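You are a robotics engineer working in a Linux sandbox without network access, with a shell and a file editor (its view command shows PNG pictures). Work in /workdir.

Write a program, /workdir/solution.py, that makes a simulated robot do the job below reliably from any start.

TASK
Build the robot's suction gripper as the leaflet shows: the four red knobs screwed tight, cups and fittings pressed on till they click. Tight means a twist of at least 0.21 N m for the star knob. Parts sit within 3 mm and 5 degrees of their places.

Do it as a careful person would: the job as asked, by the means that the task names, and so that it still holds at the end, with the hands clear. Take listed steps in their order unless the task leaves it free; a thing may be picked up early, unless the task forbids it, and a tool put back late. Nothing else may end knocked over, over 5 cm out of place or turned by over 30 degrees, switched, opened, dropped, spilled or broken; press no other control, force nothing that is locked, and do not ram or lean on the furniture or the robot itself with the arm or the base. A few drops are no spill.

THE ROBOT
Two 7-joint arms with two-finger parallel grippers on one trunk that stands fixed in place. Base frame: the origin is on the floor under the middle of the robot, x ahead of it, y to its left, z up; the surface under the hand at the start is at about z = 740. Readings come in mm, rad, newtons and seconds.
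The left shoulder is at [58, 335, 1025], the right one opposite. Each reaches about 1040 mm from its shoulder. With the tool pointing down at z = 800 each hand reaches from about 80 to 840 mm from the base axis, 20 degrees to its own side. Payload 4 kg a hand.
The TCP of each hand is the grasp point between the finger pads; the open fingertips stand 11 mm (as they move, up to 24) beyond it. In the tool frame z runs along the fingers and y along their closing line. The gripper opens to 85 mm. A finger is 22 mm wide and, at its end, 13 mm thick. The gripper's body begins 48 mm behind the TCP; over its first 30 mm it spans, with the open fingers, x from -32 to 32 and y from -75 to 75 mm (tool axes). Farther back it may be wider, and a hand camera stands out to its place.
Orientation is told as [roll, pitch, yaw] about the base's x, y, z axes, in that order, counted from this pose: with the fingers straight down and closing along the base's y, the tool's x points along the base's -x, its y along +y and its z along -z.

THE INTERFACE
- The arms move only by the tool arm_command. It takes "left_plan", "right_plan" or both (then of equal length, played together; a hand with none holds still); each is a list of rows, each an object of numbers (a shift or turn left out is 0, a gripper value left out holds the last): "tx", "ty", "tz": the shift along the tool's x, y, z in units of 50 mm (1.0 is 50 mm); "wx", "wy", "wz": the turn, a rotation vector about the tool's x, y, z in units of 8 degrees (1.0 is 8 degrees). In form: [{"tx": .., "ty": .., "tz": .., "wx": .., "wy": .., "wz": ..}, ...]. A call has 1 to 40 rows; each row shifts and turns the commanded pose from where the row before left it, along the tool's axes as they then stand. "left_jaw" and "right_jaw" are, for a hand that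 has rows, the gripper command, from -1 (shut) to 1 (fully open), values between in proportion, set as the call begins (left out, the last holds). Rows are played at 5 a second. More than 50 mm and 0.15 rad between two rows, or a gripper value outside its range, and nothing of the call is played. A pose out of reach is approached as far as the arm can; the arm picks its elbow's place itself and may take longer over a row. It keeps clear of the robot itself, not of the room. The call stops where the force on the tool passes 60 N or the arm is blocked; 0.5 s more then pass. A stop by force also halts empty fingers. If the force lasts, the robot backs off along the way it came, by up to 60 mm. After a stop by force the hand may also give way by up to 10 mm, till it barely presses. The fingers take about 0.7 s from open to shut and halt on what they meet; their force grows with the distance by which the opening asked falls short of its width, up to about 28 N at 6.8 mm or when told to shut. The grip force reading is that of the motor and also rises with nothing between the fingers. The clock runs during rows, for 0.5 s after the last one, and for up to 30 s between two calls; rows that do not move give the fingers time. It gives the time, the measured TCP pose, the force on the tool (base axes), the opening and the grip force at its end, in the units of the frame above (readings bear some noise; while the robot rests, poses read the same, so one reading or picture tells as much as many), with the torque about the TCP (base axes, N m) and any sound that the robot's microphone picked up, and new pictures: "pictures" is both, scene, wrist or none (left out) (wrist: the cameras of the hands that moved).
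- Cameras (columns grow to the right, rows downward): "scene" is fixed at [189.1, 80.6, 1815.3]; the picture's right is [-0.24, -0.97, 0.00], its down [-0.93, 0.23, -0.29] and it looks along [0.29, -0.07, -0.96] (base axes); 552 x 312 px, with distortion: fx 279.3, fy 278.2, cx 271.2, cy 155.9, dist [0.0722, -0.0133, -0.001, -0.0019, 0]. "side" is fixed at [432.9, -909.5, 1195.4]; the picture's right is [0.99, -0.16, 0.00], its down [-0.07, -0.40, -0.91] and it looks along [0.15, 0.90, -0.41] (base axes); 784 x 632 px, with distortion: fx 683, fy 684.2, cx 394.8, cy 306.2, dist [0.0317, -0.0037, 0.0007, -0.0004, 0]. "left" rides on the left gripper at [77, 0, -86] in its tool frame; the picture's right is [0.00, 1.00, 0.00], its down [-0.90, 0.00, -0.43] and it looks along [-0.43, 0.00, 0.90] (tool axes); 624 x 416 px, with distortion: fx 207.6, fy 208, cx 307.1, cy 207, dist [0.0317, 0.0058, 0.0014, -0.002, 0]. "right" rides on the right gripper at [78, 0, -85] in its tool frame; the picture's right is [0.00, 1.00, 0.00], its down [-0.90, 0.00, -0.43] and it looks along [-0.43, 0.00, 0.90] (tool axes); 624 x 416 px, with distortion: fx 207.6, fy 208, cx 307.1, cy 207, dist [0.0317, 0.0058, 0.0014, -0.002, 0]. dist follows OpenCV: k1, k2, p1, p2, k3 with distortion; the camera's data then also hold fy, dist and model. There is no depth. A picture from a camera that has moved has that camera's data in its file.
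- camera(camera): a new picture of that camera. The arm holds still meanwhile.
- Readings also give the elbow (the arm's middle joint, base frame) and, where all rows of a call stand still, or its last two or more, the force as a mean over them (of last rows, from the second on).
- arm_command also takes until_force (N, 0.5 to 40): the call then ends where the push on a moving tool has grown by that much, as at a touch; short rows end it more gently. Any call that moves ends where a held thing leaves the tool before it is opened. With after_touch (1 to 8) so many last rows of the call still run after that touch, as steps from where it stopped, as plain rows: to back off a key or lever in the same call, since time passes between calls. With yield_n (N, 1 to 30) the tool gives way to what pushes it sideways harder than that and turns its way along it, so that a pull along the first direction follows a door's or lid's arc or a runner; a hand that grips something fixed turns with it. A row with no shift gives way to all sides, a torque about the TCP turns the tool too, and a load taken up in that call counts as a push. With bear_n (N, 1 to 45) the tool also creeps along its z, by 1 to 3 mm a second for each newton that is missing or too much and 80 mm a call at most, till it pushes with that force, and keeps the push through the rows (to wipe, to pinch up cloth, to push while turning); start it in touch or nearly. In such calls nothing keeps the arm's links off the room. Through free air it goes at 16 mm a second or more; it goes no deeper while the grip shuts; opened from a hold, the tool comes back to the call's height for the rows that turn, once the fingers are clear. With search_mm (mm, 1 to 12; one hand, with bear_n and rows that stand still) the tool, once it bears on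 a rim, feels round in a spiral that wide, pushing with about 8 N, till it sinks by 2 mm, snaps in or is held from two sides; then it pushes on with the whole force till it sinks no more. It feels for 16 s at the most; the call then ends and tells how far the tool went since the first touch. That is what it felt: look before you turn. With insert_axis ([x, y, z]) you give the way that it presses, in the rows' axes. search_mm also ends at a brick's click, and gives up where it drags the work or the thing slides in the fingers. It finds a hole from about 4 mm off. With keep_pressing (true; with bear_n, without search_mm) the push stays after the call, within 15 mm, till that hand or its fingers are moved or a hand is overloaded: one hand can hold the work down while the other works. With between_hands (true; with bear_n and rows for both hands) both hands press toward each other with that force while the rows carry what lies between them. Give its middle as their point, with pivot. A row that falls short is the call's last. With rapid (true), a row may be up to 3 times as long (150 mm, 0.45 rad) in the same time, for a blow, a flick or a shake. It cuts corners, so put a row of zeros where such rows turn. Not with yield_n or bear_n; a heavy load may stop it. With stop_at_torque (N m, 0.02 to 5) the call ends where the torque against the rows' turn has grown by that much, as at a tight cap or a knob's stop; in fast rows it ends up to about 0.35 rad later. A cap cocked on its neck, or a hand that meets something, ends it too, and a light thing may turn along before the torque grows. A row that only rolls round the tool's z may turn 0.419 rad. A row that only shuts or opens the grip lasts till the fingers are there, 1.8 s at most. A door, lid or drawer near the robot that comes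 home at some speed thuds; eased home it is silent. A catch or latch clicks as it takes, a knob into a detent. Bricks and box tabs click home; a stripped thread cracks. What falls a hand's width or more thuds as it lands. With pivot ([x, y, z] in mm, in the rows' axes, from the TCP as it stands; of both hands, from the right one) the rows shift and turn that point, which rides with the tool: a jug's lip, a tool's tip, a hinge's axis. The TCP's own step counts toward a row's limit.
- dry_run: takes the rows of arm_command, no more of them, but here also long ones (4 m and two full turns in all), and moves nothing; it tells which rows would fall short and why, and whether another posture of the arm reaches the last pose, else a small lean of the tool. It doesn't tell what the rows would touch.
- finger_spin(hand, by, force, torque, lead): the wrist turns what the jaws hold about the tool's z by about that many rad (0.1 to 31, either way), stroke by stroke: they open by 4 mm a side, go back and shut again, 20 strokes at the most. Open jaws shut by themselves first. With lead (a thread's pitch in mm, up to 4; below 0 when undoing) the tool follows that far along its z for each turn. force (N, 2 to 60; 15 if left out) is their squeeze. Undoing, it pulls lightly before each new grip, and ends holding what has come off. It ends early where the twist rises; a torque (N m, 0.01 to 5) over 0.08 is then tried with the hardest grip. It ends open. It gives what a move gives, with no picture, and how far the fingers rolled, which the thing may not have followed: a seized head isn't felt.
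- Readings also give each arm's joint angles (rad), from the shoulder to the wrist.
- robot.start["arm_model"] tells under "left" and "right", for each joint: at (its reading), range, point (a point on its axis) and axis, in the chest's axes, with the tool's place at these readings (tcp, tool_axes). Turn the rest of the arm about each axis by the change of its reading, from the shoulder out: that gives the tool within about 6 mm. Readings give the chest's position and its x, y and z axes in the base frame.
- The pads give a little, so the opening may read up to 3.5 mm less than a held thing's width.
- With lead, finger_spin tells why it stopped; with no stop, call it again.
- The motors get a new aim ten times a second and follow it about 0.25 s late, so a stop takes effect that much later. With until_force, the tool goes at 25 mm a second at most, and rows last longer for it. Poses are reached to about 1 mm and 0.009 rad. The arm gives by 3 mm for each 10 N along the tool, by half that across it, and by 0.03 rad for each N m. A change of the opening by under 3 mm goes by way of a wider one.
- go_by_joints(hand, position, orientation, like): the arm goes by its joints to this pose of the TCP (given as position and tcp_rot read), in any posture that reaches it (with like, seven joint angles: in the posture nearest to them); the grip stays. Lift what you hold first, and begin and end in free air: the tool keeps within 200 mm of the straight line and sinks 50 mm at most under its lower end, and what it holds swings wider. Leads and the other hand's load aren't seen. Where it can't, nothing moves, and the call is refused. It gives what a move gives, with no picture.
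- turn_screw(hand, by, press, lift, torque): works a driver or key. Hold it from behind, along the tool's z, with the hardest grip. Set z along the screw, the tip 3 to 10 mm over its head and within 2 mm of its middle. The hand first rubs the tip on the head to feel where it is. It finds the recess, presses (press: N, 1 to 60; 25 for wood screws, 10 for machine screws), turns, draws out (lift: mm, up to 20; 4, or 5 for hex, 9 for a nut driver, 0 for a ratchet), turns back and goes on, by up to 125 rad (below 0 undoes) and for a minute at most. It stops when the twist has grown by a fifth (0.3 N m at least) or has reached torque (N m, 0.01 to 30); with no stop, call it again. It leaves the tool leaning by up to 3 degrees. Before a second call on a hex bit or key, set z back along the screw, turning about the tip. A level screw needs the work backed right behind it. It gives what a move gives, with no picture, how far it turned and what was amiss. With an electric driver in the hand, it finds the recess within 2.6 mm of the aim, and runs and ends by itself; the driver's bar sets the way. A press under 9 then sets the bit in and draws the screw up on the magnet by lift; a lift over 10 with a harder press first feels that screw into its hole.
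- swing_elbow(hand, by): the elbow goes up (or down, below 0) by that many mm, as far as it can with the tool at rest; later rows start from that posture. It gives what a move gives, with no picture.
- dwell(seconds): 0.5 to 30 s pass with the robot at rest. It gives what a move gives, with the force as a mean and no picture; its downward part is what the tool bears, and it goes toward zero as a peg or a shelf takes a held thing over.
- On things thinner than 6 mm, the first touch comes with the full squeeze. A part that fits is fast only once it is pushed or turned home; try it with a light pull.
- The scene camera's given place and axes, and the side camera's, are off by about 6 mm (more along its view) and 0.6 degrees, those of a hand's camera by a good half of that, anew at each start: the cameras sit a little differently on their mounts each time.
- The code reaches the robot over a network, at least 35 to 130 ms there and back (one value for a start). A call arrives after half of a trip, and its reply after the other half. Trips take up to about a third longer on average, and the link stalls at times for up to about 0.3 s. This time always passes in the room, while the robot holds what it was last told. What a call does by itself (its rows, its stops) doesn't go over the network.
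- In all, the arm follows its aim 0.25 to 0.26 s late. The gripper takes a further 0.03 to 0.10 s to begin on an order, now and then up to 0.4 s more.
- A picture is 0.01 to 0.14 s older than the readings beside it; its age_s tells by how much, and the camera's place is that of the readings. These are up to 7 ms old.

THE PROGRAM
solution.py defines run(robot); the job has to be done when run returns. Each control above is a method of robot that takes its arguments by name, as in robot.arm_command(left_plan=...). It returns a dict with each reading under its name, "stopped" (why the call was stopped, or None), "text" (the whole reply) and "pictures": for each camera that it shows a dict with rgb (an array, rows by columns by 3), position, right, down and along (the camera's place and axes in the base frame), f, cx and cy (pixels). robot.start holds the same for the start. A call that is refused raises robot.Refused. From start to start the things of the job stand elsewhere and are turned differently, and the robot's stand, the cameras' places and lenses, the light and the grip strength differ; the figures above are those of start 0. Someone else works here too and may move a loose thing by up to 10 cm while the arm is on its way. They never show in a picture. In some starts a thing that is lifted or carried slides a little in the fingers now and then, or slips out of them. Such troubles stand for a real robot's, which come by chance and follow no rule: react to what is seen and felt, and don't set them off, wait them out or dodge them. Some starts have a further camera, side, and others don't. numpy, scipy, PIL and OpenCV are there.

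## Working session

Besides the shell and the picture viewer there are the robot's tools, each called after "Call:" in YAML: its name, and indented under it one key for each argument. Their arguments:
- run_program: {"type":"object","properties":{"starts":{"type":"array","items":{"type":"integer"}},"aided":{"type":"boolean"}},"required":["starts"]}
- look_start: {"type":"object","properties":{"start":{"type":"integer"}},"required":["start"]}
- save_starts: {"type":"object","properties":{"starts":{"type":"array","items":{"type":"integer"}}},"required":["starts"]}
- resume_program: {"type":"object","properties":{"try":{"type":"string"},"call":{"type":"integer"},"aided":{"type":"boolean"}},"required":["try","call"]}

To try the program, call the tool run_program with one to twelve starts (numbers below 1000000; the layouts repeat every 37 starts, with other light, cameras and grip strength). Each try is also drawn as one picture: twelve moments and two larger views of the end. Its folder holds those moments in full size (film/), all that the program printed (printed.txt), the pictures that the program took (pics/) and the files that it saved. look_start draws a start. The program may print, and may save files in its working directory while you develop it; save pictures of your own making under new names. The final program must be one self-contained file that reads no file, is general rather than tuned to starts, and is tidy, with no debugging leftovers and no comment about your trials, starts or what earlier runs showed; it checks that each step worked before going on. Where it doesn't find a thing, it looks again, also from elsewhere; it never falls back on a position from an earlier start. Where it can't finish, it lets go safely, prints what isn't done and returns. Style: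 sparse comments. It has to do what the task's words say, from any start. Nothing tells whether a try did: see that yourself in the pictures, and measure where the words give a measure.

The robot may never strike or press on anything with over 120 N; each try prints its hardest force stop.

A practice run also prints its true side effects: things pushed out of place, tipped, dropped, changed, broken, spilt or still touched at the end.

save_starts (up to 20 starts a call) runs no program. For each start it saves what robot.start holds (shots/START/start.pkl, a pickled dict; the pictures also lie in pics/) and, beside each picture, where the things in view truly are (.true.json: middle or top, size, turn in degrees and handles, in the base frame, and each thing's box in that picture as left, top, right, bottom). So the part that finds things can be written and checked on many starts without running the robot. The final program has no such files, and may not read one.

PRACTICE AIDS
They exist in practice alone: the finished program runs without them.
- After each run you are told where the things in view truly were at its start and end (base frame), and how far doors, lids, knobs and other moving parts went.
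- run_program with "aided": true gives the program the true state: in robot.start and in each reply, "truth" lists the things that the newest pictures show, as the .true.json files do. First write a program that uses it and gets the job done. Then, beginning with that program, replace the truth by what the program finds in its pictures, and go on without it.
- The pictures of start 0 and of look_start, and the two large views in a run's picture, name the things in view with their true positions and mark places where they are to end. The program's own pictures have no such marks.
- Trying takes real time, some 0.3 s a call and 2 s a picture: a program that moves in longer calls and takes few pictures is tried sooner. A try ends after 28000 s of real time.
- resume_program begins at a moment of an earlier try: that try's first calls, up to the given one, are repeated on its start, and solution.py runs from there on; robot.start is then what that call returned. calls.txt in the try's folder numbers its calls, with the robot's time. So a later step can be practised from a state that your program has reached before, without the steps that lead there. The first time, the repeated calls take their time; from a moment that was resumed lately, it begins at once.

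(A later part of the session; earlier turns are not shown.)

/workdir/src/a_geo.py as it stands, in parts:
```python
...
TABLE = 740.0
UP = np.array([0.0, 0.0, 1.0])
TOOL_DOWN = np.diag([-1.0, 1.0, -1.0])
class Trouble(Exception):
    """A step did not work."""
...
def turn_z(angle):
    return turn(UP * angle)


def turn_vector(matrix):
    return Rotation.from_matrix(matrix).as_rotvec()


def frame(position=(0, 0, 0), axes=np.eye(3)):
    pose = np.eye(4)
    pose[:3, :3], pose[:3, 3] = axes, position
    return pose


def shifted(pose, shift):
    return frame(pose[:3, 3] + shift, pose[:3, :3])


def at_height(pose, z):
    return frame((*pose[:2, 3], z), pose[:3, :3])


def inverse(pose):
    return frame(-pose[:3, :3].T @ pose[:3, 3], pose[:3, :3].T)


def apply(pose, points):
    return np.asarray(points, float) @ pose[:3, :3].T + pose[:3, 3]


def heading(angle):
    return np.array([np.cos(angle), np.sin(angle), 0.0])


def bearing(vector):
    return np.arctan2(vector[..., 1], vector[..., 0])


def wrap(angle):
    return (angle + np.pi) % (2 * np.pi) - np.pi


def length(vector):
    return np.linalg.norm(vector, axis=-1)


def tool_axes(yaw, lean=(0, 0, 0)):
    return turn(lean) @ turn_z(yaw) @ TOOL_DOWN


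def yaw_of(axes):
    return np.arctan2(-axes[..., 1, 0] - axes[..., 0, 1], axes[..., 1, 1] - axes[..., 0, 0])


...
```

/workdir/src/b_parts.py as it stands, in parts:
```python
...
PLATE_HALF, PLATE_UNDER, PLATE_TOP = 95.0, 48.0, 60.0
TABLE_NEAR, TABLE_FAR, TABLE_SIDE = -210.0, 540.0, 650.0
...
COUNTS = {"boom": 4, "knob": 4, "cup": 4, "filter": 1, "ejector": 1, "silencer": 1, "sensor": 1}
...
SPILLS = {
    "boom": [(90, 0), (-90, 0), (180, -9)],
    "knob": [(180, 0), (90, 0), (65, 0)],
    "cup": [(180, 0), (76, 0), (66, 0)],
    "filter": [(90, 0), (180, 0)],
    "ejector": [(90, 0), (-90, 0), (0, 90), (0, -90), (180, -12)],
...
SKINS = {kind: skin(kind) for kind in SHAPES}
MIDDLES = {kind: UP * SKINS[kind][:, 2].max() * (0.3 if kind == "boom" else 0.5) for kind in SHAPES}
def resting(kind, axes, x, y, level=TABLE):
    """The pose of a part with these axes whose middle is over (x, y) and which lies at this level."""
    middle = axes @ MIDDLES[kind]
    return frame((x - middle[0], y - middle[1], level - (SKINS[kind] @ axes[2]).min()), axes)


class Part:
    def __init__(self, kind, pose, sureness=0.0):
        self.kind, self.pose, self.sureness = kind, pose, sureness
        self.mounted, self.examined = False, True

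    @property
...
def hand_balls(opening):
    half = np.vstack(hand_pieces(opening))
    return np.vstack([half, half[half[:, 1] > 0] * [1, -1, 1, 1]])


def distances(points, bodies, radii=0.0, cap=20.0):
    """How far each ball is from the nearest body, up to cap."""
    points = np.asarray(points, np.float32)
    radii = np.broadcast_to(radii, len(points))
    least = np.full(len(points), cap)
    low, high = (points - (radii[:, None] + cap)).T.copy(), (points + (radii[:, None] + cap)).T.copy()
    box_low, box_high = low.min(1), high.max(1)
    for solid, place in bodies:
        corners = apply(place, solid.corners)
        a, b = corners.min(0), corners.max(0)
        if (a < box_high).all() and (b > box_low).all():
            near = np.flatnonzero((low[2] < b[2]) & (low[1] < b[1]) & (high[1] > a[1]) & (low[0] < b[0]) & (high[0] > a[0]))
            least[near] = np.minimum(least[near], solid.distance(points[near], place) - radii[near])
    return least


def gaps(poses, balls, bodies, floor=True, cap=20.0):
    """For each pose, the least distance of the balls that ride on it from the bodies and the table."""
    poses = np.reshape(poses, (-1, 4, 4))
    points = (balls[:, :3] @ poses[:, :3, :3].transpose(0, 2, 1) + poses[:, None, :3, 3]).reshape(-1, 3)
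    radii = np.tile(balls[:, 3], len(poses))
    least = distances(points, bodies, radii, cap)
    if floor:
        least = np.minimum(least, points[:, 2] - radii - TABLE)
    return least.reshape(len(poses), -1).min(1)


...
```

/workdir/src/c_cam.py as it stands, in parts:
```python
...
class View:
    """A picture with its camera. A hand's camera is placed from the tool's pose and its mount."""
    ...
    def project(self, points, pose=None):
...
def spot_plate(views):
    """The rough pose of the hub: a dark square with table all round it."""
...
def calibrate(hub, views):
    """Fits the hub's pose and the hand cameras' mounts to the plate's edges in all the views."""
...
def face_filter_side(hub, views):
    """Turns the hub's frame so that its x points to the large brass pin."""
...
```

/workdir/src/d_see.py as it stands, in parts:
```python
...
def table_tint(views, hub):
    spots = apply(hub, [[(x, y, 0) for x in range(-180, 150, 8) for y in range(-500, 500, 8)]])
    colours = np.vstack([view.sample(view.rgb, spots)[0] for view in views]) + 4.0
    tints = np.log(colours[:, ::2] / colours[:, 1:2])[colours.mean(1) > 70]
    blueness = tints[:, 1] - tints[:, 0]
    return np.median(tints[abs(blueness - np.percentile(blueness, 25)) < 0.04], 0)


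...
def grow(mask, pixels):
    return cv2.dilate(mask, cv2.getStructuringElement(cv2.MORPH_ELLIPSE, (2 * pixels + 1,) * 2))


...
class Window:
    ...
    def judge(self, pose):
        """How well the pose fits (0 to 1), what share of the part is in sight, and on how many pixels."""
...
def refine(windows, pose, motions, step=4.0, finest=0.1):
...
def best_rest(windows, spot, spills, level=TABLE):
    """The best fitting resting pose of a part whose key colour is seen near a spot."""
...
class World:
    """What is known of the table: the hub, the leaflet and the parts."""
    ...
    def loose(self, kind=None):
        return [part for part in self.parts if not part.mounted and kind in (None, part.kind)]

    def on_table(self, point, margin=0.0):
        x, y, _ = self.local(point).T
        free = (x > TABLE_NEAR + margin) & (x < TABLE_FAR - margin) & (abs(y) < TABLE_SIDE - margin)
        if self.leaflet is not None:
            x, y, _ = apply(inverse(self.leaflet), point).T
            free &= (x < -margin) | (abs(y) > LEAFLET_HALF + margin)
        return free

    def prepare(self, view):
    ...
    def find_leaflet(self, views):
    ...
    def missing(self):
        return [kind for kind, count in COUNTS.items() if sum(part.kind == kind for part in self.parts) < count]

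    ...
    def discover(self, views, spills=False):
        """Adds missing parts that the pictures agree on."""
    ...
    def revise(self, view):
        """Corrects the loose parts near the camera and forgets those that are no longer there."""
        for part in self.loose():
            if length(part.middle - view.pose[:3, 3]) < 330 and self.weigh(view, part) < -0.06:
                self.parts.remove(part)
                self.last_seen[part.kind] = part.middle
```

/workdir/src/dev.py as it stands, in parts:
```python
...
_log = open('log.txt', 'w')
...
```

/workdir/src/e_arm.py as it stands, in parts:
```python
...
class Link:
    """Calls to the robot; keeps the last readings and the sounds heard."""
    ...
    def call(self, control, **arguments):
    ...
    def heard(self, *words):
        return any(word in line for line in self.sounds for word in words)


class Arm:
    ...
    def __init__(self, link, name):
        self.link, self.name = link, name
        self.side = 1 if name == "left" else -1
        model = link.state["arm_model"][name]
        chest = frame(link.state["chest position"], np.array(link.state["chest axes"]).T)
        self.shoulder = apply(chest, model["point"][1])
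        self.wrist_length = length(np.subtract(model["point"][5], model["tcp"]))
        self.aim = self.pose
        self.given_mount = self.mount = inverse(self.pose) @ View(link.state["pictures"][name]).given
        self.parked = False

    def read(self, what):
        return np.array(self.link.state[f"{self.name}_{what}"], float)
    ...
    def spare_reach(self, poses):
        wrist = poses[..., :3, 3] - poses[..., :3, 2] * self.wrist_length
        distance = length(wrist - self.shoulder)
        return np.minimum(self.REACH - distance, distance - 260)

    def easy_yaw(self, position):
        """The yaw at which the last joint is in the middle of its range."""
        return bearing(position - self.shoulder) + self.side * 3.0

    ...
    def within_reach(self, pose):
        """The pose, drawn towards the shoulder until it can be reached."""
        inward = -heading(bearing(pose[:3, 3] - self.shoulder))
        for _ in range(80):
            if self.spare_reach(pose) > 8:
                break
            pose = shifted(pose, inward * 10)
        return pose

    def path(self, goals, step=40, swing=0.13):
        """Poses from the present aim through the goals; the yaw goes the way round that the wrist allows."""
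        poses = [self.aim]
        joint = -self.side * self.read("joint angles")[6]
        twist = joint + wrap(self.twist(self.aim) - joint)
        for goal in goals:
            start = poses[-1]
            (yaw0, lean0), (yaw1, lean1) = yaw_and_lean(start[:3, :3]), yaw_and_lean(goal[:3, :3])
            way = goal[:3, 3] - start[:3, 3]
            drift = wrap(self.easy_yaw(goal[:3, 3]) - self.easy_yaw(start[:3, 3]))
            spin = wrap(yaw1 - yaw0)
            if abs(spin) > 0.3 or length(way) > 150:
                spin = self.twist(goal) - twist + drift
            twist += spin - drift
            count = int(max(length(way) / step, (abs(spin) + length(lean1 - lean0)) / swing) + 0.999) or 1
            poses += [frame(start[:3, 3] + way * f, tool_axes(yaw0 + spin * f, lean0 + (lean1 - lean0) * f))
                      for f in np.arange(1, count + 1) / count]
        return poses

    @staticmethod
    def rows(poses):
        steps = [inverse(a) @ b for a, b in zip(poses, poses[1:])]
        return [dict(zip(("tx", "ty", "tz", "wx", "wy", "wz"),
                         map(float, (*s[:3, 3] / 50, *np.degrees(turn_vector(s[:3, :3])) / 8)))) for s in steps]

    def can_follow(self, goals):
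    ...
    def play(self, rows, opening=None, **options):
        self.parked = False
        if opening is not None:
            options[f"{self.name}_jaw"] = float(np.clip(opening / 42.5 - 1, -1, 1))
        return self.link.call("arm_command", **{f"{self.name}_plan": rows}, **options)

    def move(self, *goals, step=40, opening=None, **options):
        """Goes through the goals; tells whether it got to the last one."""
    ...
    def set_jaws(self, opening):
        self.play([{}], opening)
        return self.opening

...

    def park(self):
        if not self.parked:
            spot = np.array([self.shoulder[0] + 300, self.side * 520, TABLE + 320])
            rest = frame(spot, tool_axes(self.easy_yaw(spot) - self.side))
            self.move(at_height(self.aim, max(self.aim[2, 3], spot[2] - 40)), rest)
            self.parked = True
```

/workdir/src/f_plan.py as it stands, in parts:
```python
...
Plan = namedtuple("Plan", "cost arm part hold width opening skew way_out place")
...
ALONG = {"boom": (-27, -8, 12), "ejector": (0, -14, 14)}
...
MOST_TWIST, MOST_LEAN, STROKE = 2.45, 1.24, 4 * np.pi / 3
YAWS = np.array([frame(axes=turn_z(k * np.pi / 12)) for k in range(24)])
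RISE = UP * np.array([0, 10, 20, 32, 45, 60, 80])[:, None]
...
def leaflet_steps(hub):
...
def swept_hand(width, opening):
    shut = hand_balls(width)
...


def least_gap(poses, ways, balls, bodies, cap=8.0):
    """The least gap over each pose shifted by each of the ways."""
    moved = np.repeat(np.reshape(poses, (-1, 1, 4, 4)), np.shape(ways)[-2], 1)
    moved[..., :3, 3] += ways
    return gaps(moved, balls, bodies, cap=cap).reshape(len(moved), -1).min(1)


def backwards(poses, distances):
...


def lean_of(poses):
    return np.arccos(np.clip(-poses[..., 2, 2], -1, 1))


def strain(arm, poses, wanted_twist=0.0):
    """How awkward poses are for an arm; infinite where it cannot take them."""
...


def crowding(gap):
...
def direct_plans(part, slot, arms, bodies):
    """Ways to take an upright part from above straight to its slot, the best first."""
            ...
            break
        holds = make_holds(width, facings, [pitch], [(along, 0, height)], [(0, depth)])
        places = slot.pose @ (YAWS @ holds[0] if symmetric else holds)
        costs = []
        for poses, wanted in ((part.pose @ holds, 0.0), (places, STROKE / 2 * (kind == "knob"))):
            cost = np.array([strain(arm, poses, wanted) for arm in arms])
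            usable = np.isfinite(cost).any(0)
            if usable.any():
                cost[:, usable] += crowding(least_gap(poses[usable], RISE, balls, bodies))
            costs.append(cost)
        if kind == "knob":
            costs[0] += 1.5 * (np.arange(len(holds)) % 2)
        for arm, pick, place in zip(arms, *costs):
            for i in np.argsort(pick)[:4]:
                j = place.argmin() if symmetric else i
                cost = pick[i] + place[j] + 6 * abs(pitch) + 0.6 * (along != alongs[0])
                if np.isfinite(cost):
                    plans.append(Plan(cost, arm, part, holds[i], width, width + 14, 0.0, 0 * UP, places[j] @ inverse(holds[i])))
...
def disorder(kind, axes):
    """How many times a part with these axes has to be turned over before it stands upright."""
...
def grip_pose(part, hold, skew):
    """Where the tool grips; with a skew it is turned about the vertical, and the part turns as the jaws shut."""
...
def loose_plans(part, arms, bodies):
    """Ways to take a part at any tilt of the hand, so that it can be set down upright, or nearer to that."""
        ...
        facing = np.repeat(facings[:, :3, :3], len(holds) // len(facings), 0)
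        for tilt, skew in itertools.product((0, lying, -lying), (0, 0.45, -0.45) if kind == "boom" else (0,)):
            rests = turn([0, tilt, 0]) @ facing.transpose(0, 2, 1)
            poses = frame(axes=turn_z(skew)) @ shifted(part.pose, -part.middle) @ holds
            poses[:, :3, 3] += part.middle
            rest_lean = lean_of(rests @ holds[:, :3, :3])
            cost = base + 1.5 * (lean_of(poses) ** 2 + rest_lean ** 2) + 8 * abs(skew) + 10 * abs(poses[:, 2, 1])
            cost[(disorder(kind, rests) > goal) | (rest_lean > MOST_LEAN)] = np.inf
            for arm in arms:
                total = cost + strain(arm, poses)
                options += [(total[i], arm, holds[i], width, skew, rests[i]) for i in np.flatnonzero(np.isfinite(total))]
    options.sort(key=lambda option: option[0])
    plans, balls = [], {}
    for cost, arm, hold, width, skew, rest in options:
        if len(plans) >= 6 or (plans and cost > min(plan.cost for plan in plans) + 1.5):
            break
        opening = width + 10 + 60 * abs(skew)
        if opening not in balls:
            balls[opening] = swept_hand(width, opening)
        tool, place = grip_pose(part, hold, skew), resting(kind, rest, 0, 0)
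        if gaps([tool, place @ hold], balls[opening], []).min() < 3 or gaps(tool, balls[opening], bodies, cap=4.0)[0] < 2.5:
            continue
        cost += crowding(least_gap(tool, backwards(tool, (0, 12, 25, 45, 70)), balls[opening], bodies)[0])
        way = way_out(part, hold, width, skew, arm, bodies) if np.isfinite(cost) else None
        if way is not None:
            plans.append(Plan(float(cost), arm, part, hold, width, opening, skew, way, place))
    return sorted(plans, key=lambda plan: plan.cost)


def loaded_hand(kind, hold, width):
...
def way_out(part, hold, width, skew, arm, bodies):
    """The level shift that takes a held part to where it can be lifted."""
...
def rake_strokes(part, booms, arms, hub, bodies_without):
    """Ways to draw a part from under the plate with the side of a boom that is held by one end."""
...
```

```bash
cd /workdir; python - <<'E'
s=open('src/f_plan.py').read()
s=s.replace('''                cost[:, usable] += crowding(least_gap(poses[usable], RISE, balls, bodies))
''','''                ways = np.concatenate([backwards(poses[usable], RISE[1:, 2]), np.tile(RISE, (usable.sum(), 1, 1))], 1)
                cost[:, usable] += crowding(least_gap(poses[usable], ways[:, -7 if pitch == 0 else 0:], balls, bodies))
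''')
s=s.replace('''            for arm in arms:
                total = cost + strain(arm, poses)
                options += [(total[i], arm, holds[i], width, skew, rests[i]) for i in np.flatnonzero(np.isfinite(total))]
    options.sort(key=lambda option: option[0])
    plans, balls = [], {}
    for cost, arm, hold, width, skew, rest in options:
        if len(plans) >= 6 or (plans and cost > min(plan.cost for plan in plans) + 1.5):
            break
        opening = width + 10 + 60 * abs(skew)
        if opening not in balls:
            balls[opening] = swept_hand(width, opening)
        tool, place = grip_pose(part, hold, skew), resting(kind, rest, 0, 0)
        if gaps([tool, place @ hold], balls[opening], []).min() < 3 or gaps(tool, balls[opening], bodies, cap=4.0)[0] < 2.5:
            continue
        cost += crowding(least_gap(tool, backwards(tool, (0, 12, 25, 45, 70)), balls[opening], bodies)[0])
        way = way_out(part, hold, width, skew, arm, bodies) if np.isfinite(cost) else None
        if way is not None:
            plans.append(Plan(float(cost), arm, part, hold, width, opening, skew, way, place))
    return sorted(plans, key=lambda plan: plan.cost)
''','''            costs = np.array([cost + strain(arm, poses) for arm in arms])
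            opening = width + 10 + 60 * abs(skew)
            balls, usable = swept_hand(width, opening), np.flatnonzero(np.isfinite(costs).any(0))
            for some in (balls[::9], balls[::2]):
                usable = usable[gaps(poses[usable], some, bodies, cap=3.0) > 2.5]
            options += [(cost[i], arm, holds[i], width, opening, skew, rests[i], balls)
                        for arm, cost in zip(arms, costs) for i in usable if np.isfinite(cost[i])]
    plans = []
    for cost, arm, hold, width, opening, skew, rest, balls in sorted(options, key=lambda option: option[0])[:300]:
        if len(plans) >= 6 and cost > min(plan.cost for plan in plans) + 0.5 or len(plans) >= 20:
            break
        tool, place = grip_pose(part, hold, skew), resting(kind, rest, 0, 0)
        cost += crowding(least_gap(tool, backwards(tool, (0, 12, 25, 45, 70)), balls, bodies)[0])
        if np.isfinite(cost) and gaps(place @ hold, balls, [])[0] > 3:
            way = way_out(part, hold, width, skew, arm, bodies)
            if way is not None:
                plans.append(Plan(float(cost), arm, part, hold, width, opening, skew, way, place))
    return sorted(plans, key=lambda plan: plan.cost)
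''')
s+='''

def free_places(world, slots, arms, arm, plan, slot):
    """Clear places, the nearest first, where a held part can be set down and later be taken to its slot."""
    part, kind = plan.part, plan.part.kind
    bodies = world.bodies(part) + [body for later in slots if not later.part for body in later.bodies()]
    x, y = np.mgrid[TABLE_NEAR:TABLE_FAR:25, -TABLE_SIDE:TABLE_SIDE:25].reshape(2, -1)
    spots = apply(world.hub, np.stack([x, y, 0 * x + 12], 1))
    radius = length((SKINS[kind] - MIDDLES[kind])[:, :2]).max()
    room = distances(spots, bodies, cap=150.0) - radius
    usable = world.on_table(spots, radius + 35) & (room > 32) & (np.hypot(x, y) > 215 + radius)
    cost = length(spots - arm.pose[:3, 3]) + 0.4 * np.hypot(x, y) + 5 * np.maximum(60 - room, 0)
    balls = swept_hand(plan.width, plan.opening)
    for spot in spots[usable][np.argsort(cost[usable])]:
        places = frame((*spot[:2], 0)) @ YAWS @ plan.place
        tools = places @ plan.hold
        costs = strain(arm, tools) + 0.3 * wrap(yaw_of(tools) - yaw_of(arm.pose)) ** 2
        for i in np.argsort(costs)[:3]:
            ways = np.vstack([backwards(tools[i], (0, 25, 50)), RISE[2::2]])
            if costs[i] < 3.5 and least_gap(tools[i], ways, balls, bodies, 14.0)[0] >= min(gaps(tools[i], balls, [])[0], 12) - 0.1:
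                if slot is None or disorder(kind, places[i]) or any(
                        other.cost < 9 for other in direct_plans(Part(kind, places[i]), slot, arms, world.bodies(part))):
                    yield places[i]
                    break


def routes(arm, goal, balls, bodies, hub):
    """Clear ways from the arm's aim to a goal, the lowest first: up, across and down."""
    start = arm.aim

    def gap(first, *goals):
        poses = np.array(arm.path(goals, 12, 0.1, first))
        return gaps(poses, balls, bodies).min() if arm.spare_reach(poses).min() > -12 else -np.inf

    leave, arrive = np.minimum(gaps([start, goal], balls, bodies), 12) - 1.5
    if gap(start, goal) > max(min(leave, arrive), 10 * (length(goal[:3, 3] - start[:3, 3]) > 30)):
        yield [goal]
    middle = apply(inverse(hub), (start[:3, 3] + goal[:3, 3]) / 2)
    for lift, detour in itertools.product((0, 25, 50, 80, 120, 170, 230, 290), (False, True)):
        z = min(max(start[2, 3], goal[2, 3]) + lift, TABLE + 380)
        up, over = arm.within_reach(at_height(start, z)), arm.within_reach(at_height(goal, z))
        across = [over]
        if detour:
            spot = apply(hub, (middle[0] - 130, middle[1], z - TABLE))
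            across.insert(0, arm.within_reach(frame(spot, tool_axes(arm.easy_yaw(spot) + (arm.twist(up) + arm.twist(over)) / 2))))
        if gap(start, up) > leave and gap(up, *across) > 14 and gap(over, goal) > arrive:
            yield [up, *across, goal]


def visibility(arm, poses, points, hub):
    """How well the hand's camera would show each point from each pose of the tool, from 0 to 1."""
    cameras = poses @ arm.mount
    local = (points - cameras[:, None, :3, 3]) @ cameras[:, :3, :3]
    u, v = np.moveaxis(arm.lens.project(local, np.eye(4)).astype(int), -1, 0)
    clear = grow(np.pad(arm.lens.hand, 1, constant_values=1), 18) == 0
    seen = clear[np.clip(v, 0, len(clear) - 1), np.clip(u, 0, clear.shape[1] - 1)] & (local[..., 2] > 60)
    eyes, points = apply(inverse(hub), cameras[:, :3, 3])[:, None], apply(inverse(hub), points)
    for z in (PLATE_UNDER, PLATE_TOP):
        crossing = points + (eyes - points) * ((z - points[:, 2]) / (eyes[..., 2] - points[:, 2]))[..., None]
        seen &= (abs(crossing[..., :2]).max(-1) > PLATE_HALF + 2) | (points[:, 2] > z)
    return seen * np.clip(1.5 - length(local) / 380, 0.05, 1)


def viewpoints(arm, points, weights, world, random, earlier=None):
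    """Poses of the tool with their worth for a look at the weighted points, from another side than an earlier eye."""
    count = 1500
    focus = points[random.choice(len(points), count, p=weights / weights.sum())]
    azimuth, zenith = random.uniform(-np.pi, np.pi, count), random.uniform(0.45, 1.15, count)
    outward = np.stack([np.cos(azimuth), np.sin(azimuth), 0 * azimuth], 1)
    sight = outward * np.sin(zenith)[:, None] + UP * np.cos(zenith)[:, None]
    lean = np.maximum(zenith - random.uniform(0.3, 0.9, count), 0)
    poses = np.tile(np.eye(4), (count, 1, 1))
    poses[:, :3, :3] = tool_axes((azimuth + np.pi + random.uniform(-0.9, 0.9, count))[:, None], np.cross(UP, outward) * lean[:, None])
    poses[:, :3, 3] = focus + sight * random.uniform(160, 340, (count, 1)) - poses[:, :3, :3] @ arm.mount[:3, 3]
    worth = np.exp(-0.05 * strain(arm, poses) - 0.15 * lean - length(poses[:, :3, 3] - arm.aim[:3, 3]) / 4000)
    if earlier is not None:
        worth *= np.minimum(length(sight - (earlier - focus) / length(earlier - focus)[:, None]), 0.9) ** 2
    usable = np.flatnonzero(worth)[:400]
    usable = usable[gaps(poses[usable], hand_balls(85), world.bodies(), cap=25.0) > 22]
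    chief = np.argsort(-weights)[:500]
    worth = worth[usable] * (visibility(arm, poses[usable], points[chief], world.hub) @ weights[chief])
    return [(worth[i], arm, poses[usable[i]]) for i in np.argsort(-worth)[:5] if worth[i] > 0]
'''
open('src/f_plan.py','w').write(s)

s=open('src/b_parts.py').read()
s=s.replace('''    least = np.full(len(points), cap)
    low, high = (points - (radii[:, None] + cap)).T.copy(), (points + (radii[:, None] + cap)).T.copy()
    box_low, box_high = low.min(1), high.max(1)''','''    least = np.full(len(points), cap)
    low, high = (points - (radii[:, None] + cap)).T.copy(), (points + (radii[:, None] + cap)).T.copy()
    box_low, box_high = low.min(1, initial=np.inf), high.max(1, initial=-np.inf)''')
s=s.replace("return least.reshape(len(poses), -1).min(1)","return least.reshape(len(poses), len(balls)).min(1)")
s=s.replace("def gaps(poses, balls, bodies, floor=True, cap=20.0):","def gaps(poses, balls, bodies, cap=20.0):")
s=s.replace('''    least = distances(points, bodies, radii, cap)
    if floor:
        least = np.minimum(least, points[:, 2] - radii - TABLE)
''','''    least = np.minimum(distances(points, bodies, radii, cap), points[:, 2] - radii - TABLE)
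''')
s=s.replace('''    "boom": [(90, 0), (-90, 0), (180, -9)],''','''    "boom": [(90, 0), (-90, 0), (180, -9), (0, 90), (0, -90)],''')
s=s.replace("        self.mounted, self.examined = False, True\n","        self.mounted, self.examined, self.failures = False, True, 0\n")
open('src/b_parts.py','w').write(s)
s=open('src/f_plan.py').read()
s=s.replace("    return gaps(moved, balls, bodies, cap=cap).reshape(len(moved), -1).min(1)","    return gaps(moved, balls, bodies, cap).reshape(moved.shape[:2]).min(1)")
open('src/f_plan.py','w').write(s)

s=open('src/e_arm.py').read()
s=s.replace('''        self.parked = False

    def read''','''        self.parked, self.lens = False, None

    def read''')
s=s.replace('''    def path(self, goals, step=40, swing=0.13):
        """Poses from the present aim through the goals; the yaw goes the way round that the wrist allows."""
        poses = [self.aim]
        joint = -self.side * self.read("joint angles")[6]
        twist = joint + wrap(self.twist(self.aim) - joint)
''','''    def path(self, goals, step=40, swing=0.13, first=None):
        """Poses from the present aim through the goals; the yaw goes the way round that the wrist allows."""
        poses = [self.aim if first is None else first]
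        joint = -self.side * self.read("joint angles")[6] if first is None else 0
        twist = joint + wrap(self.twist(poses[0]) - joint)
''')
s=s.replace('''                      for f in np.arange(1, count + 1) / count]
        return poses
''','''                      for f in np.arange(1, count + 1) / count]
            if goal is not goals[-1] and 15 < step < 50:
                poses.append(poses[-1])
        return poses
''')
s=s.replace('''            if self.spare_reach(pose) > 8:''','''            if self.spare_reach(pose) > 0:''')
i=s.index("    def park(self):")
s=s[:i]+'''    def rest_pose(self):
        spot = np.array([self.shoulder[0] + 260, self.side * 560, TABLE + 320])
        return frame(spot, tool_axes(self.easy_yaw(spot) - self.side))

    def shift(self, way, force=6, step=10):
        """Moves straight until the tool meets something; tells whether it went all the way."""
        return self.move(shifted(self.aim, way), step=step, until_force=force)

    def bear(self, rows, **options):
        reply = self.play(rows, **options)
        self.aim = self.pose
        return reply
'''
open('src/e_arm.py','w').write(s)
E
cat > src/g_job.py <<'E'


# ---------------------------------------------------------------- the job

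class Job:
    def __init__(self, robot):
        self.link = Link(robot)
        self.both = [Arm(self.link, name) for name in ("left", "right")]
        self.random = np.random.default_rng(0)
        self.arms, self.slots = [], []
        self.world = self.held = None

    # ------------------------------------------------------------ moving

    def park(self, arm):
        if not arm.parked:
            if self.world and self.world.leaflet is not None:
                self.go(arm, arm.rest_pose(), alone=False)
            else:
                arm.move(at_height(arm.aim, max(arm.aim[2, 3], TABLE + 310)), arm.rest_pose())
            arm.parked = True

    def make_way_for(self, arm):
        self.park(self.both[self.both[0] is arm])

    def route(self, arm, goal, then=()):
        """A clear way to the goal from which the arm can also go on through further poses, or None."""
        self.make_way_for(arm)
        return self.own_route(arm, goal, then)

    def own_route(self, arm, goal, then=(), opening=0):
        if self.held:
            balls, bodies = loaded_hand(self.held.part.kind, self.held.hold, self.held.width), self.world.bodies(self.held.part)
        else:
            balls, bodies = np.vstack([hand_balls(arm.opening), hand_balls(85)[:0]]), self.world.bodies()
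        for way in itertools.islice(routes(arm, goal, balls, bodies, self.world.hub), 3):
            if arm.can_follow(way + list(then)):
                return way
        return None

    def follow(self, arm, way, opening=None):
        arrived = arm.move(*way, opening=opening)
        self.check_grip()
        if not arrived:
            raise Trouble("the arm was stopped on its way")

    def go(self, arm, goal, then=(), alone=True):
        way = self.route(arm, goal, then) if alone else self.own_route(arm, goal)
        if way is None:
            raise Trouble("there is no clear way for the arm")
        self.follow(arm, way)

    # ------------------------------------------------------------ looking

    def find_hub(self):
        views = [View(picture) for name, picture in self.link.state["pictures"].items() if name != "side"]
        for attempt in range(3):
            hub = spot_plate(views)
            self.arms = [arm for arm in self.both if hub is not None
                         and arm.spare_reach(frame(hub[:3, 3] + UP * 130, TOOL_DOWN)) > -25]
            circled = [view for arm in self.arms for view in self.circle(arm, hub[:3, 3], attempt * 0.2)]
            hub = calibrate(hub, circled) if circled else None
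            if hub is not None:
                self.world = World(face_filter_side(hub, circled))
                return circled
            for arm, y in itertools.product(self.both, (120, 380)):
                views.append(self.look_down(arm, np.array([450 + 60 * attempt, arm.side * y, TABLE + 330]), 0))
        raise Trouble("the hub was not found")

    def circle(self, arm, centre, phase):
        self.make_way_for(arm)
        arm.move(at_height(arm.aim, max(arm.aim[2, 3], TABLE + 310)))
        for twist, z in ((0, 300), (-2.3, 200), (-0.8, 150), (0.8, 200), (2.3, 150)):
            yaw = arm.easy_yaw(centre) + arm.side * twist * (1 - phase)
            arm.move(arm.within_reach(frame(centre + UP * z - heading(yaw) * (z - 190) * 0.6, tool_axes(yaw))), opening=85)
            yield arm.look()

    def look_down(self, arm, spot, twist):
        self.make_way_for(arm)
        pose = arm.within_reach(frame(spot, tool_axes(arm.easy_yaw(spot) + twist)))
        arm.move(arm.within_reach(at_height(arm.aim, spot[2])), pose, opening=85)
        return arm.look()

    def survey(self):
        views = self.find_hub()
        world = self.world
        for side, y in itertools.product((-1, 1), (60, 270, 480)):
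            arm, spot = max(self.arms, key=lambda arm: arm.side * side), apply(world.hub, (80, side * y, 305))
            twist = wrap(bearing(world.hub[:3, 1] * side) - arm.easy_yaw(spot))
            views.append(self.look_down(arm, spot, np.clip(twist, -2.3, 2.3)))
        for arm in self.arms:
            own = [view for view in views if view.arm is arm]
            world.tints[arm] = table_tint(own, world.hub)
            arm.lens = [world.prepare(view) for view in own][0]
        world.find_leaflet(views)
        world.discover(views[::-1])
        self.slots = leaflet_steps(world.hub)
        self.search(views)

    def look(self, arm):
        view = self.world.prepare(arm.look())
        if not self.held:
            self.world.revise(view)
        return view

    def look_at(self, points, weights=None, earlier=None):
        weights = np.ones(len(points)) if weights is None else weights
        choices = [choice for arm in self.arms for choice in viewpoints(arm, points, weights, self.world, self.random, earlier)]
        for _, arm, pose in sorted(choices, key=lambda choice: -choice[0] * (0.85 if choice[1].parked else 1)):
            way = self.route(arm, pose)
            if way:
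                self.follow(arm, way)
                if arm.opening < 80:
                    arm.set_jaws(85)
                return self.look(arm)
        raise Trouble("there is no place to look from")

    def search(self, seen=()):
        """Looks for the missing parts: where they were last, under the plate, and all over the table."""
        world = self.world
        x, y = np.mgrid[TABLE_NEAR + 20:TABLE_FAR:22, -TABLE_SIDE + 20:TABLE_SIDE:22].reshape(2, -1)
        out = np.maximum(abs(x), abs(y))
        points = apply(world.hub, np.stack([x, y, np.where(out < 62, PLATE_TOP + 12, 16)], 1))
        weights = world.on_table(points) * np.where((out > 62) & (out < 105), 10.0, 0.3 if seen else 0.1)
        for kind in set(world.missing()) & set(world.last_seen):
            weights *= 1 + 2000 * np.exp(-length((points - world.last_seen[kind])[:, :2]) / 40) / np.where(weights > 1, 100, 1)
        for turn_number in range(len(seen) + 16):
            if not world.missing():
                return
            view = seen[turn_number] if turn_number < len(seen) else self.look_at(points, weights)
            if turn_number >= len(seen):
                world.discover([view], spills=not seen)
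            weights *= 1 - 0.9 * visibility(view.arm, view.tool[None], points, world.hub)[0]

    def examine(self, part):
        """Settles from two sides how a part lies."""
        points = apply(part.pose, SKINS[part.kind][::5])
        first = self.look_at(points)
        views = [first, self.look_at(points, earlier=first.pose[:3, 3])]
        if part in self.world.parts:
            self.world.settle(part, views)

    # ------------------------------------------------------------ gripping

    def check_grip(self):
        held = self.held
        if held and held.arm.opening < held.width - 6:
            self.held = None
            self.world.forget(held.part, held.arm.pose[:3, 3])
            raise Trouble(f"the {held.part.kind} slipped out of the fingers")

    def choose(self, plans, further=lambda plan: []):
        """Takes the hand to the first of the plans that the arm can carry out."""
        for plan in plans:
            tool = grip_pose(plan.part, plan.hold, plan.skew)
            out = shifted(tool, plan.way_out)
            way = self.route(plan.arm, shifted(tool, -65 * tool[:3, 2]), [tool, out, shifted(out, UP * 25)] + further(plan))
            if way:
                self.follow(plan.arm, way)
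                return plan
        raise Trouble("the arm cannot take any of the planned grips")

    def pick(self, plan):
        arm, part, world = plan.arm, plan.part, self.world
        expected = part.pose
        arm.set_jaws(plan.opening)
        self.look(arm)
        if part not in world.parts or length(apply(part.pose, SKINS[part.kind]).mean(0) - apply(expected, SKINS[part.kind]).mean(0)) > 5:
            raise Trouble(f"the {part.kind} is not where it was")
        if part.kind not in ALONG and part.upright:
            part.pose = frame(part.pose[:3, 3], expected[:3, :3])
        tool = grip_pose(part, plan.hold, plan.skew)
        arm.move(shifted(tool, -50 * tool[:3, 2]))
        if not arm.move(tool, step=10, until_force=6) or abs(arm.set_jaws(0) - plan.width + 0.5) > 3.5:
            arm.set_jaws(plan.opening)
            arm.shift(-55 * tool[:3, 2])
            part.sureness, part.examined = 0, False
            raise Trouble(f"the {part.kind} was not gripped")
        pose, closing = arm.pose @ inverse(plan.hold), arm.pose[:3, 1]
        miss = part.middle - apply(pose, MIDDLES[part.kind])
        part.pose = shifted(pose, (miss - closing * (miss @ closing)) * ([0, 0, 1] if plan.skew else 1))
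        self.held = plan
        window = world.window(self.look(arm), part, 8)
        _, pose = refine([window], part.pose, np.array([[*np.cross(closing, UP), 0, 0, 0]]), step=1.5, finest=0.05)
        match, _, pixels = window.judge(pose)
        if match > 0.6 and pixels > 150 and length(pose[:3, 3] - part.pose[:3, 3]) < 5:
            part.pose = pose
        self.held = plan._replace(hold=inverse(part.pose) @ arm.pose)
        for way in [UP * 2.5, plan.way_out] * int(plan.way_out.any()) + [UP * 20]:
            clear = arm.shift(way, 8)
            self.check_grip()
            if not clear:
                raise Trouble(f"the {part.kind} caught on something")

    def check_hold(self):
        """Compares a picture of the held part with how it was gripped."""
        held = self.held
        arm, part = held.arm, held.part
        view = self.look(arm)
        self.check_grip()
        part.pose = arm.pose @ inverse(held.hold)
        window = self.world.window(view, part, 16)
        x, y, z = arm.pose[:3, :3].T
        score, pose = refine([window], part.pose, np.array([[*x, 0, 0, 0], [*z, 0, 0, 0], [0, 0, 0, *y / 20]]), step=3)
        corners = window.corners
        moved = length(view.project(apply(pose, corners)) - view.project(apply(part.pose, corners))).mean() * window.grain
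        gain = (score - window.score(part.pose)) / (window.judge(pose)[2] + 1)
        debug("hold", part.kind, "moved %.2f gain %.3f" % (moved, gain), np.round(window.judge(pose), 2), (inverse(part.pose) @ pose)[:3, 3], np.degrees(turn_vector((inverse(part.pose) @ pose)[:3, :3])))
        if moved > 1.2 and gain > 0.08:
            self.held = held._replace(hold=inverse(pose) @ arm.pose)
            return False
        return True

    def release(self):
        held, self.held = self.held, None
        held.arm.set_jaws(held.opening)
        held.arm.shift(-30 * held.arm.aim[:3, 2], 8)
        held.arm.move(shifted(held.arm.aim, -25 * held.arm.aim[:3, 2]))

    def set_down(self, slot=None):
        held = self.held
        arm, part = held.arm, held.part
        for place in itertools.islice(free_places(self.world, self.slots, self.arms, arm, held, slot), 8):
            way = self.route(arm, shifted(place @ held.hold, UP * 25), [place @ held.hold])
            if way:
                break
        else:
            raise Trouble(f"there is no place to set the {part.kind} down")
        self.follow(arm, way)
        firm = self.check_hold()
        arm.move(shifted(place @ self.held.hold, UP * 14))
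        arm.shift(-UP * 20, 3, step=3)
        self.check_grip()
        part.pose = resting(part.kind, place[:3, :3], *apply(arm.pose @ inverse(self.held.hold), MIDDLES[part.kind])[:2])
        part.sureness, part.examined = 0, firm and part.upright
        self.release()
        self.look(arm)

    # ------------------------------------------------------------ making room

    def forecast(self):
        """Goes through the open slots in thought; gives the plans for the first and the parts that will be hard to get at."""
        waiting = self.world.loose()
        built, first, blocked = self.world.bodies(*waiting), None, []
        for slot in (slot for slot in self.slots if not slot.part):
            parts = sorted((part for part in waiting if part.kind == slot.kind),
                           key=lambda part: length(part.middle - slot.pose[:3, 3]) + 200 * part.failures)
            plans = []
            for part in parts:
                plans = direct_plans(part, slot, self.arms, built + [b for other in waiting if other is not part for b in other.bodies()])
                if plans:
                    break
            if parts:
                waiting.remove(plans[0].part if plans else parts[0])
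                blocked += [(parts[0], slot)] * (not plans)
            first = plans if first is None else first
            built = built + slot.bodies()
        return first, blocked

    def rescue(self, part, slot, depth=2):
        """Moves a part, or else one that is in its way, to where it is easier to get at."""
        world = self.world
        if part.sureness < 0.3:
            self.look_at(apply(part.pose, SKINS[part.kind][::5]))
            if part not in world.parts:
                return
        booms = [boom for boom in world.loose("boom") if boom is not part and boom.upright]
        covered = abs(world.local(part.middle)[:2]).max() < PLATE_HALF + 12 and part.middle[2] < TABLE + PLATE_UNDER
        plans = loose_plans(part, self.arms, world.bodies(part))
        if covered and (not plans or plans[0].cost > 6.5 or part.failures % 2):
            strokes = rake_strokes(part, booms, self.arms, world.hub, world.bodies)
            if strokes:
                return self.rake(part, strokes)
        if plans:
            self.pick(self.choose(plans[:8] + plans[8::3]))
            return self.set_down(slot)
        near = sorted((other for other in world.loose() if other is not part), key=lambda other: length(other.middle - part.middle))
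        for count in range(1, 6 * (depth > 0)):
            def without(*parts):
                return world.bodies(*parts, *near[:count])
            if loose_plans(part, self.arms, without(part)) or covered and rake_strokes(part, booms, self.arms, world.hub, without):
                return self.rescue(near[count - 1], None, depth - 1)
        raise Trouble(f"the {part.kind} cannot be got at")

    def rake(self, part, strokes):
        plan = self.choose([stroke.plan for stroke in strokes], lambda plan: next(list(s.poses) for s in strokes if s.plan is plan))
        self.pick(plan)
        arm = plan.arm
        first, start, last = next(stroke.poses for stroke in strokes if stroke.plan is plan) @ inverse(plan.hold) @ self.held.hold
        self.go(arm, shifted(first, UP * 20))
        if not self.check_hold():
            raise Trouble("the boom slid in the fingers")
        arm.move(first)
        origin = arm.aim[:3, 3]
        if arm.move(start, step=10, until_force=5):
            origin = origin - start[:3, 3]
            arm.move(last, step=3, until_force=8)
            way = arm.aim[:3, 3] - start[:3, 3]
            part.pose, part.sureness, part.examined = shifted(part.pose, way * max(1 - 3 / (length(way) + 1e-9), 0)), 0, False
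            arm.shift(-4 * way / (length(way) + 1e-9))
            origin = origin + arm.aim[:3, 3]
        self.check_grip()
        arm.shift(origin - arm.aim[:3, 3])
        arm.shift(UP * 20)
        self.set_down()

    # ------------------------------------------------------------ fitting

    def mount(self, slot, plans):
        def over(plan, hold):
            return shifted(plan.place @ hold, UP * (slot.entry + 18))

        plans = sorted(plans, key=lambda plan: plan.cost + 0.8 * plan.arm.parked)
        plan = self.choose(plans[:8], lambda plan: [over(plan, plan.hold), plan.place @ plan.hold])
        self.pick(plan)
        arm, part = plan.arm, plan.part
        self.go(arm, over(plan, self.held.hold))
        if not self.check_hold():
            raise Trouble(f"the {part.kind} slid in the fingers")
        seat, errors = plan.place @ self.held.hold, []
        for height in (9, 6, 3):
            arm.move(shifted(seat, UP * (slot.entry + height)), step=5, until_force=5)
            errors.append(arm.pose[:3, 3] - arm.aim[:3, 3])
        aim = shifted(seat, -np.mean(errors, 0))
        self.link.sounds.clear()
        fit = {"boom": self.lay_boom, "knob": self.screw_knob}.get(part.kind, self.press_on)
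        try:
            fit(arm, slot, seat, aim)
        except Trouble:
            if self.held:
                arm.shift(UP * (seat[2, 3] + slot.entry + 18 - arm.aim[2, 3]), 10)
            raise
        part.pose, part.mounted, slot.part = shifted(slot.pose, -UP * 6 * (part.kind == "knob")), True, part
        self.release()

    def touch(self, arm, seat, aim, force):
        """Lowers the part onto its seat; tells how far above that it stopped."""
        arm.move(at_height(aim, arm.aim[2, 3]))
        arm.move(shifted(aim, -UP * 2.5), step=3, until_force=force)
        self.check_grip()
        debug("touch", arm.pose[:3, 3] - seat[:3, 3], arm.read("contact_force"))
        return arm.pose[2, 3] - seat[2, 3]

    def lay_boom(self, arm, slot, seat, aim):
        if self.touch(arm, seat, aim, 5) > 2:
            arm.bear([{}] * 5, bear_n=9, search_mm=4)
            if self.touch(arm, seat, frame((*arm.pose[:2, 3], aim[2, 3]), aim[:3, :3]), 6) > 2:
                raise Trouble("the boom did not go onto its stud")

    def holds_fast(self, arm):
        """Tries a light pull."""
        arm.move(at_height(arm.aim, arm.pose[2, 3]))
        before = arm.aim
        fast = not arm.shift(UP * 5, 3.5, step=1.5)
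        self.check_grip()
        if fast:
            arm.move(before)
        return fast

    def press_on(self, arm, slot, seat, aim):
        self.touch(arm, seat, aim, 5)
        for options in (dict(bear_n=22, search_mm=4), dict(bear_n=35)):
            if not self.link.heard("snap", "click") and ("search_mm" in options or arm.pose[2, 3] - seat[2, 3] < slot.entry - 3):
                arm.bear([{}] * 6, **options)
                self.check_grip()
                debug("press", arm.pose[:3, 3] - seat[:3, 3], self.link.sounds)
        if not self.link.heard("snap", "click") and not (arm.pose[2, 3] - seat[2, 3] < 2 and self.holds_fast(arm)):
            raise Trouble(f"the {slot.kind} did not click")

    def screw_knob(self, arm, slot, seat, aim):
        offsets = [heading(a) * r for r, n in ((0, 1), (1.4, 6), (2.6, 9)) for a in np.arange(n) * 2 * np.pi / n]
        for offset in offsets:
            if self.touch(arm, seat, shifted(aim, offset), 3) < 1.1:
                break
            arm.move(at_height(arm.aim, aim[2, 3] + 4.5))
        else:
            raise Trouble("the knob did not go onto its stud")
        stud = slot.pose[:3, 3]
        start = shifted(at_height(arm.aim, arm.pose[2, 3]), -UP)
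        axis = stud + aim[:3, 3] - seat[:3, 3] + offset
        turned = [frame(axis - UP * a / (2 * np.pi), turn_z(-a)) @ shifted(start, -axis) for a in np.linspace(0, STROKE, 30)]
        arm.play(arm.rows([arm.aim] + turned))
        arm.aim = turned[-1]
        if not self.holds_fast(arm):
            raise Trouble("the knob's thread did not take")
        self.tighten(arm, slot, frame((*(stud + aim[:3, 3] - seat[:3, 3])[:2], arm.aim[2, 3]), arm.aim[:3, :3]))

    def tighten(self, arm, slot, centred):
        def roll(angle):
            return [{}] * 3 + [{"wz": np.degrees(angle / 11) / 8}] * 11

        held, self.held = self.held, None
        arm.move(centred, opening=held.opening - 2)
        for _ in range(7):
            arm.play([{"tz": 0.667 / 50}] + roll(-STROKE)[1:], held.opening - 2)
            reply = arm.play(roll(STROKE), 0, stop_at_torque=0.2)
            arm.aim = shifted(arm.aim, -UP * 0.667)
            if reply["stopped"]:
                break
        for _ in range(4):
            reply = self.link.call("finger_spin", hand=arm.name, by=12, force=20, torque=0.29, lead=1)
            arm.aim, self.held = arm.pose, held
            if "torque asked" in (reply["stopped"] or ""):
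                return
        self.held = None
        raise Trouble("the knob did not get tight")

    # ------------------------------------------------------------ the whole

    def let_go(self):
        """After trouble: puts down what is held, if need be on the spot."""
        for _ in range(2):
            try:
                self.check_grip()
                if self.held:
                    self.set_down()
            except Trouble as trouble:
                print(f"{trouble}.")
        if self.held:
            arm, part = self.held.arm, self.held.part
            arm.shift(UP * (TABLE - arm.aim[2, 3]), 3)
            self.world.forget(part, arm.pose[:3, 3])
            self.release()

    def step(self, slot):
        world = self.world
        if world.last_seen or not world.loose(slot.kind):
            self.search()
            world.last_seen.clear()
        for part in world.loose():
            if not part.examined:
                return self.examine(part)
        plans, blocked = self.forecast()
        blocked = sorted((item for item in blocked if item[0].failures < 4 or item[1] is slot),
                         key=lambda item: (item[0].failures, -abs(world.local(item[0].middle)[:2]).max()))
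        if not blocked and not plans:
            raise Trouble(f"no {slot.kind} was found")
        part = blocked[0][0] if blocked else plans[0].part
        debug("step", slot.kind, part.kind, world.local(part.middle), "blocked", len(blocked))
        try:
            self.rescue(*blocked[0]) if blocked else self.mount(slot, plans)
        except Trouble:
            part.failures += 1
            raise

    def build(self):
        self.survey()
        for slot in self.slots:
            troubles = 0
            for _ in range(60):
                if slot.part or troubles >= 14:
                    break
                try:
                    self.step(slot)
                except Trouble as trouble:
                    print(f"{trouble}; trying again.")
                    troubles += 1
                    self.let_go()
            if not slot.part:
                raise Trouble(f"a {slot.kind} could not be fitted")


def run(robot):
    job = Job(robot)
    try:
        job.build()
    except Trouble as trouble:
        print(f"Stopping: {trouble}.")
    for arm in job.both:
        try:
            job.park(arm)
        except Trouble:
            arm.shift(UP * 100)
    undone = [slot.kind for slot in job.slots if not slot.part] if job.slots else list(COUNTS)
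    print("Not fitted: " + ", ".join(undone) + "." if undone else "The gripper is built.")
E
cat >> src/d_see.py <<'E'

    def forget(self, part, spot):
        self.parts.remove(part)
        self.last_seen[part.kind] = spot

    def settle(self, part, views):
        """Finds from several pictures how a part lies: flat in one of its usual ways, or propped on something."""
        windows = [self.window(view, part, 40 if part.kind == "boom" else 24) for view in views]
        level = TABLE + PLATE_TOP * (part.middle[2] > TABLE + PLATE_TOP)
        score, pose = best_rest(windows, part.middle, [(0, 0)], level)
        spilt = best_rest(windows, part.middle, SPILLS[part.kind], level)
        score, pose = spilt if spilt[0] > score + 0.04 * abs(score) else (score, pose)
        propped = refine(windows, pose, np.diag([1, 1, 1, 0.05, 0.05, 0.05]))
        debug("settle", part.kind, score, spilt[0], propped[0], pose[2, :3], propped[1][2, :3], [np.round(w.judge(pose), 2) for w in windows])
        part.pose = propped[1] if propped[0] > score + 0.2 * abs(score) else pose
        part.sureness, part.examined = 0.4, True
E
python - <<'E'
s=open('/workdir/src/d_see.py').read()
s=s.replace('''                self.parts.remove(part)
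                self.last_seen[part.kind] = part.middle
''','''                self.forget(part, part.middle)
''')
open('/workdir/src/d_see.py','w').write(s)
s=open('/workdir/src/dev.py').read()
s+='''
_job = [None]
def debug(*a):
    t = _job[0].link.state['time'] if _job[0] else 0
    line = '%.0f ' % t + ' '.join(str(x) for x in a)
    _log.write('#### ' + line + '\\n'); _log.flush()
_print = print
def print(*a):
    _print(*a); debug('PRINT', *a)
_init = Job.__init__
def _init2(self, robot):
    _init(self, robot); _job[0] = self
Job.__init__ = _init2
_pick = Job.pick
def _pick2(self, plan):
    debug('pick', plan.part.kind, plan.arm.name, 'cost %.1f' % plan.cost, 'lean %.0f' % np.degrees(lean_of(plan.part.pose @ plan.hold)), plan.way_out)
    _pick(self, plan)
Job.pick = _pick2
_chk = Job.check_hold
def _chk2(self):
    r = _chk(self)
    T = [t for t in (self.link.state.get('truth') or []) if self.held.part.kind in t['name']]
    if T:
        p = self.held.part; top = SKINS[p.kind][:, 2].max()
        m = apply(self.held.arm.pose @ inverse(self.held.hold), UP * top / 2)
        t = min(T, key=lambda t: length(np.array(t['centre']) - m))
        debug('truth-in-hand (tool axes)', (np.array(t['centre']) - m) @ self.held.arm.pose[:3, :3])
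    return r
Job.check_hold = _chk2
_run = run
def run(robot):
    t0 = time.time()
    try:
        _run(robot)
    except Exception:
        import traceback; print(traceback.format_exc()[-1500:])
    j = _job[0]
    if j.world: pickle.dump(j.world.hub, open('hub.pkl', 'wb')); pickle.dump({a.name: a.mount for a in j.arms}, open('mounts.pkl', 'wb'))
    print('real %.0f sim %.0f cpu %.0f' % (time.time() - t0, j.link.state['time'], time.process_time()))
'''
open('/workdir/src/dev.py','w').write(s)
E
cat > mk.sh <<'E'
cd /workdir/src; cat a_geo.py b_parts.py c_cam.py d_see.py e_arm.py f_plan.py g_job.py dev.py "$@" > ../solution.py; python -m pyflakes ../solution.py 2>/dev/null; python -m py_compile ../solution.py
E
sh mk.sh; export OMP_NUM_THREADS=1; python f2.py 6 35 11
```

```text
6 2
     boom easy
     cup [-44. -85.] cost 6.0 r lean 50 skew 0.0 w39 spare 168 out [ 13. -48.] 0+0s
35 4
     boom easy
     cup easy
     filter easy
     silencer [ 69. -39.] NONE free:0 RAKE none free:4 0+10s
11 2
     knob easy
     cup [-71.  58.] NONE free:11 RAKE 1.3 l 2+4s
```

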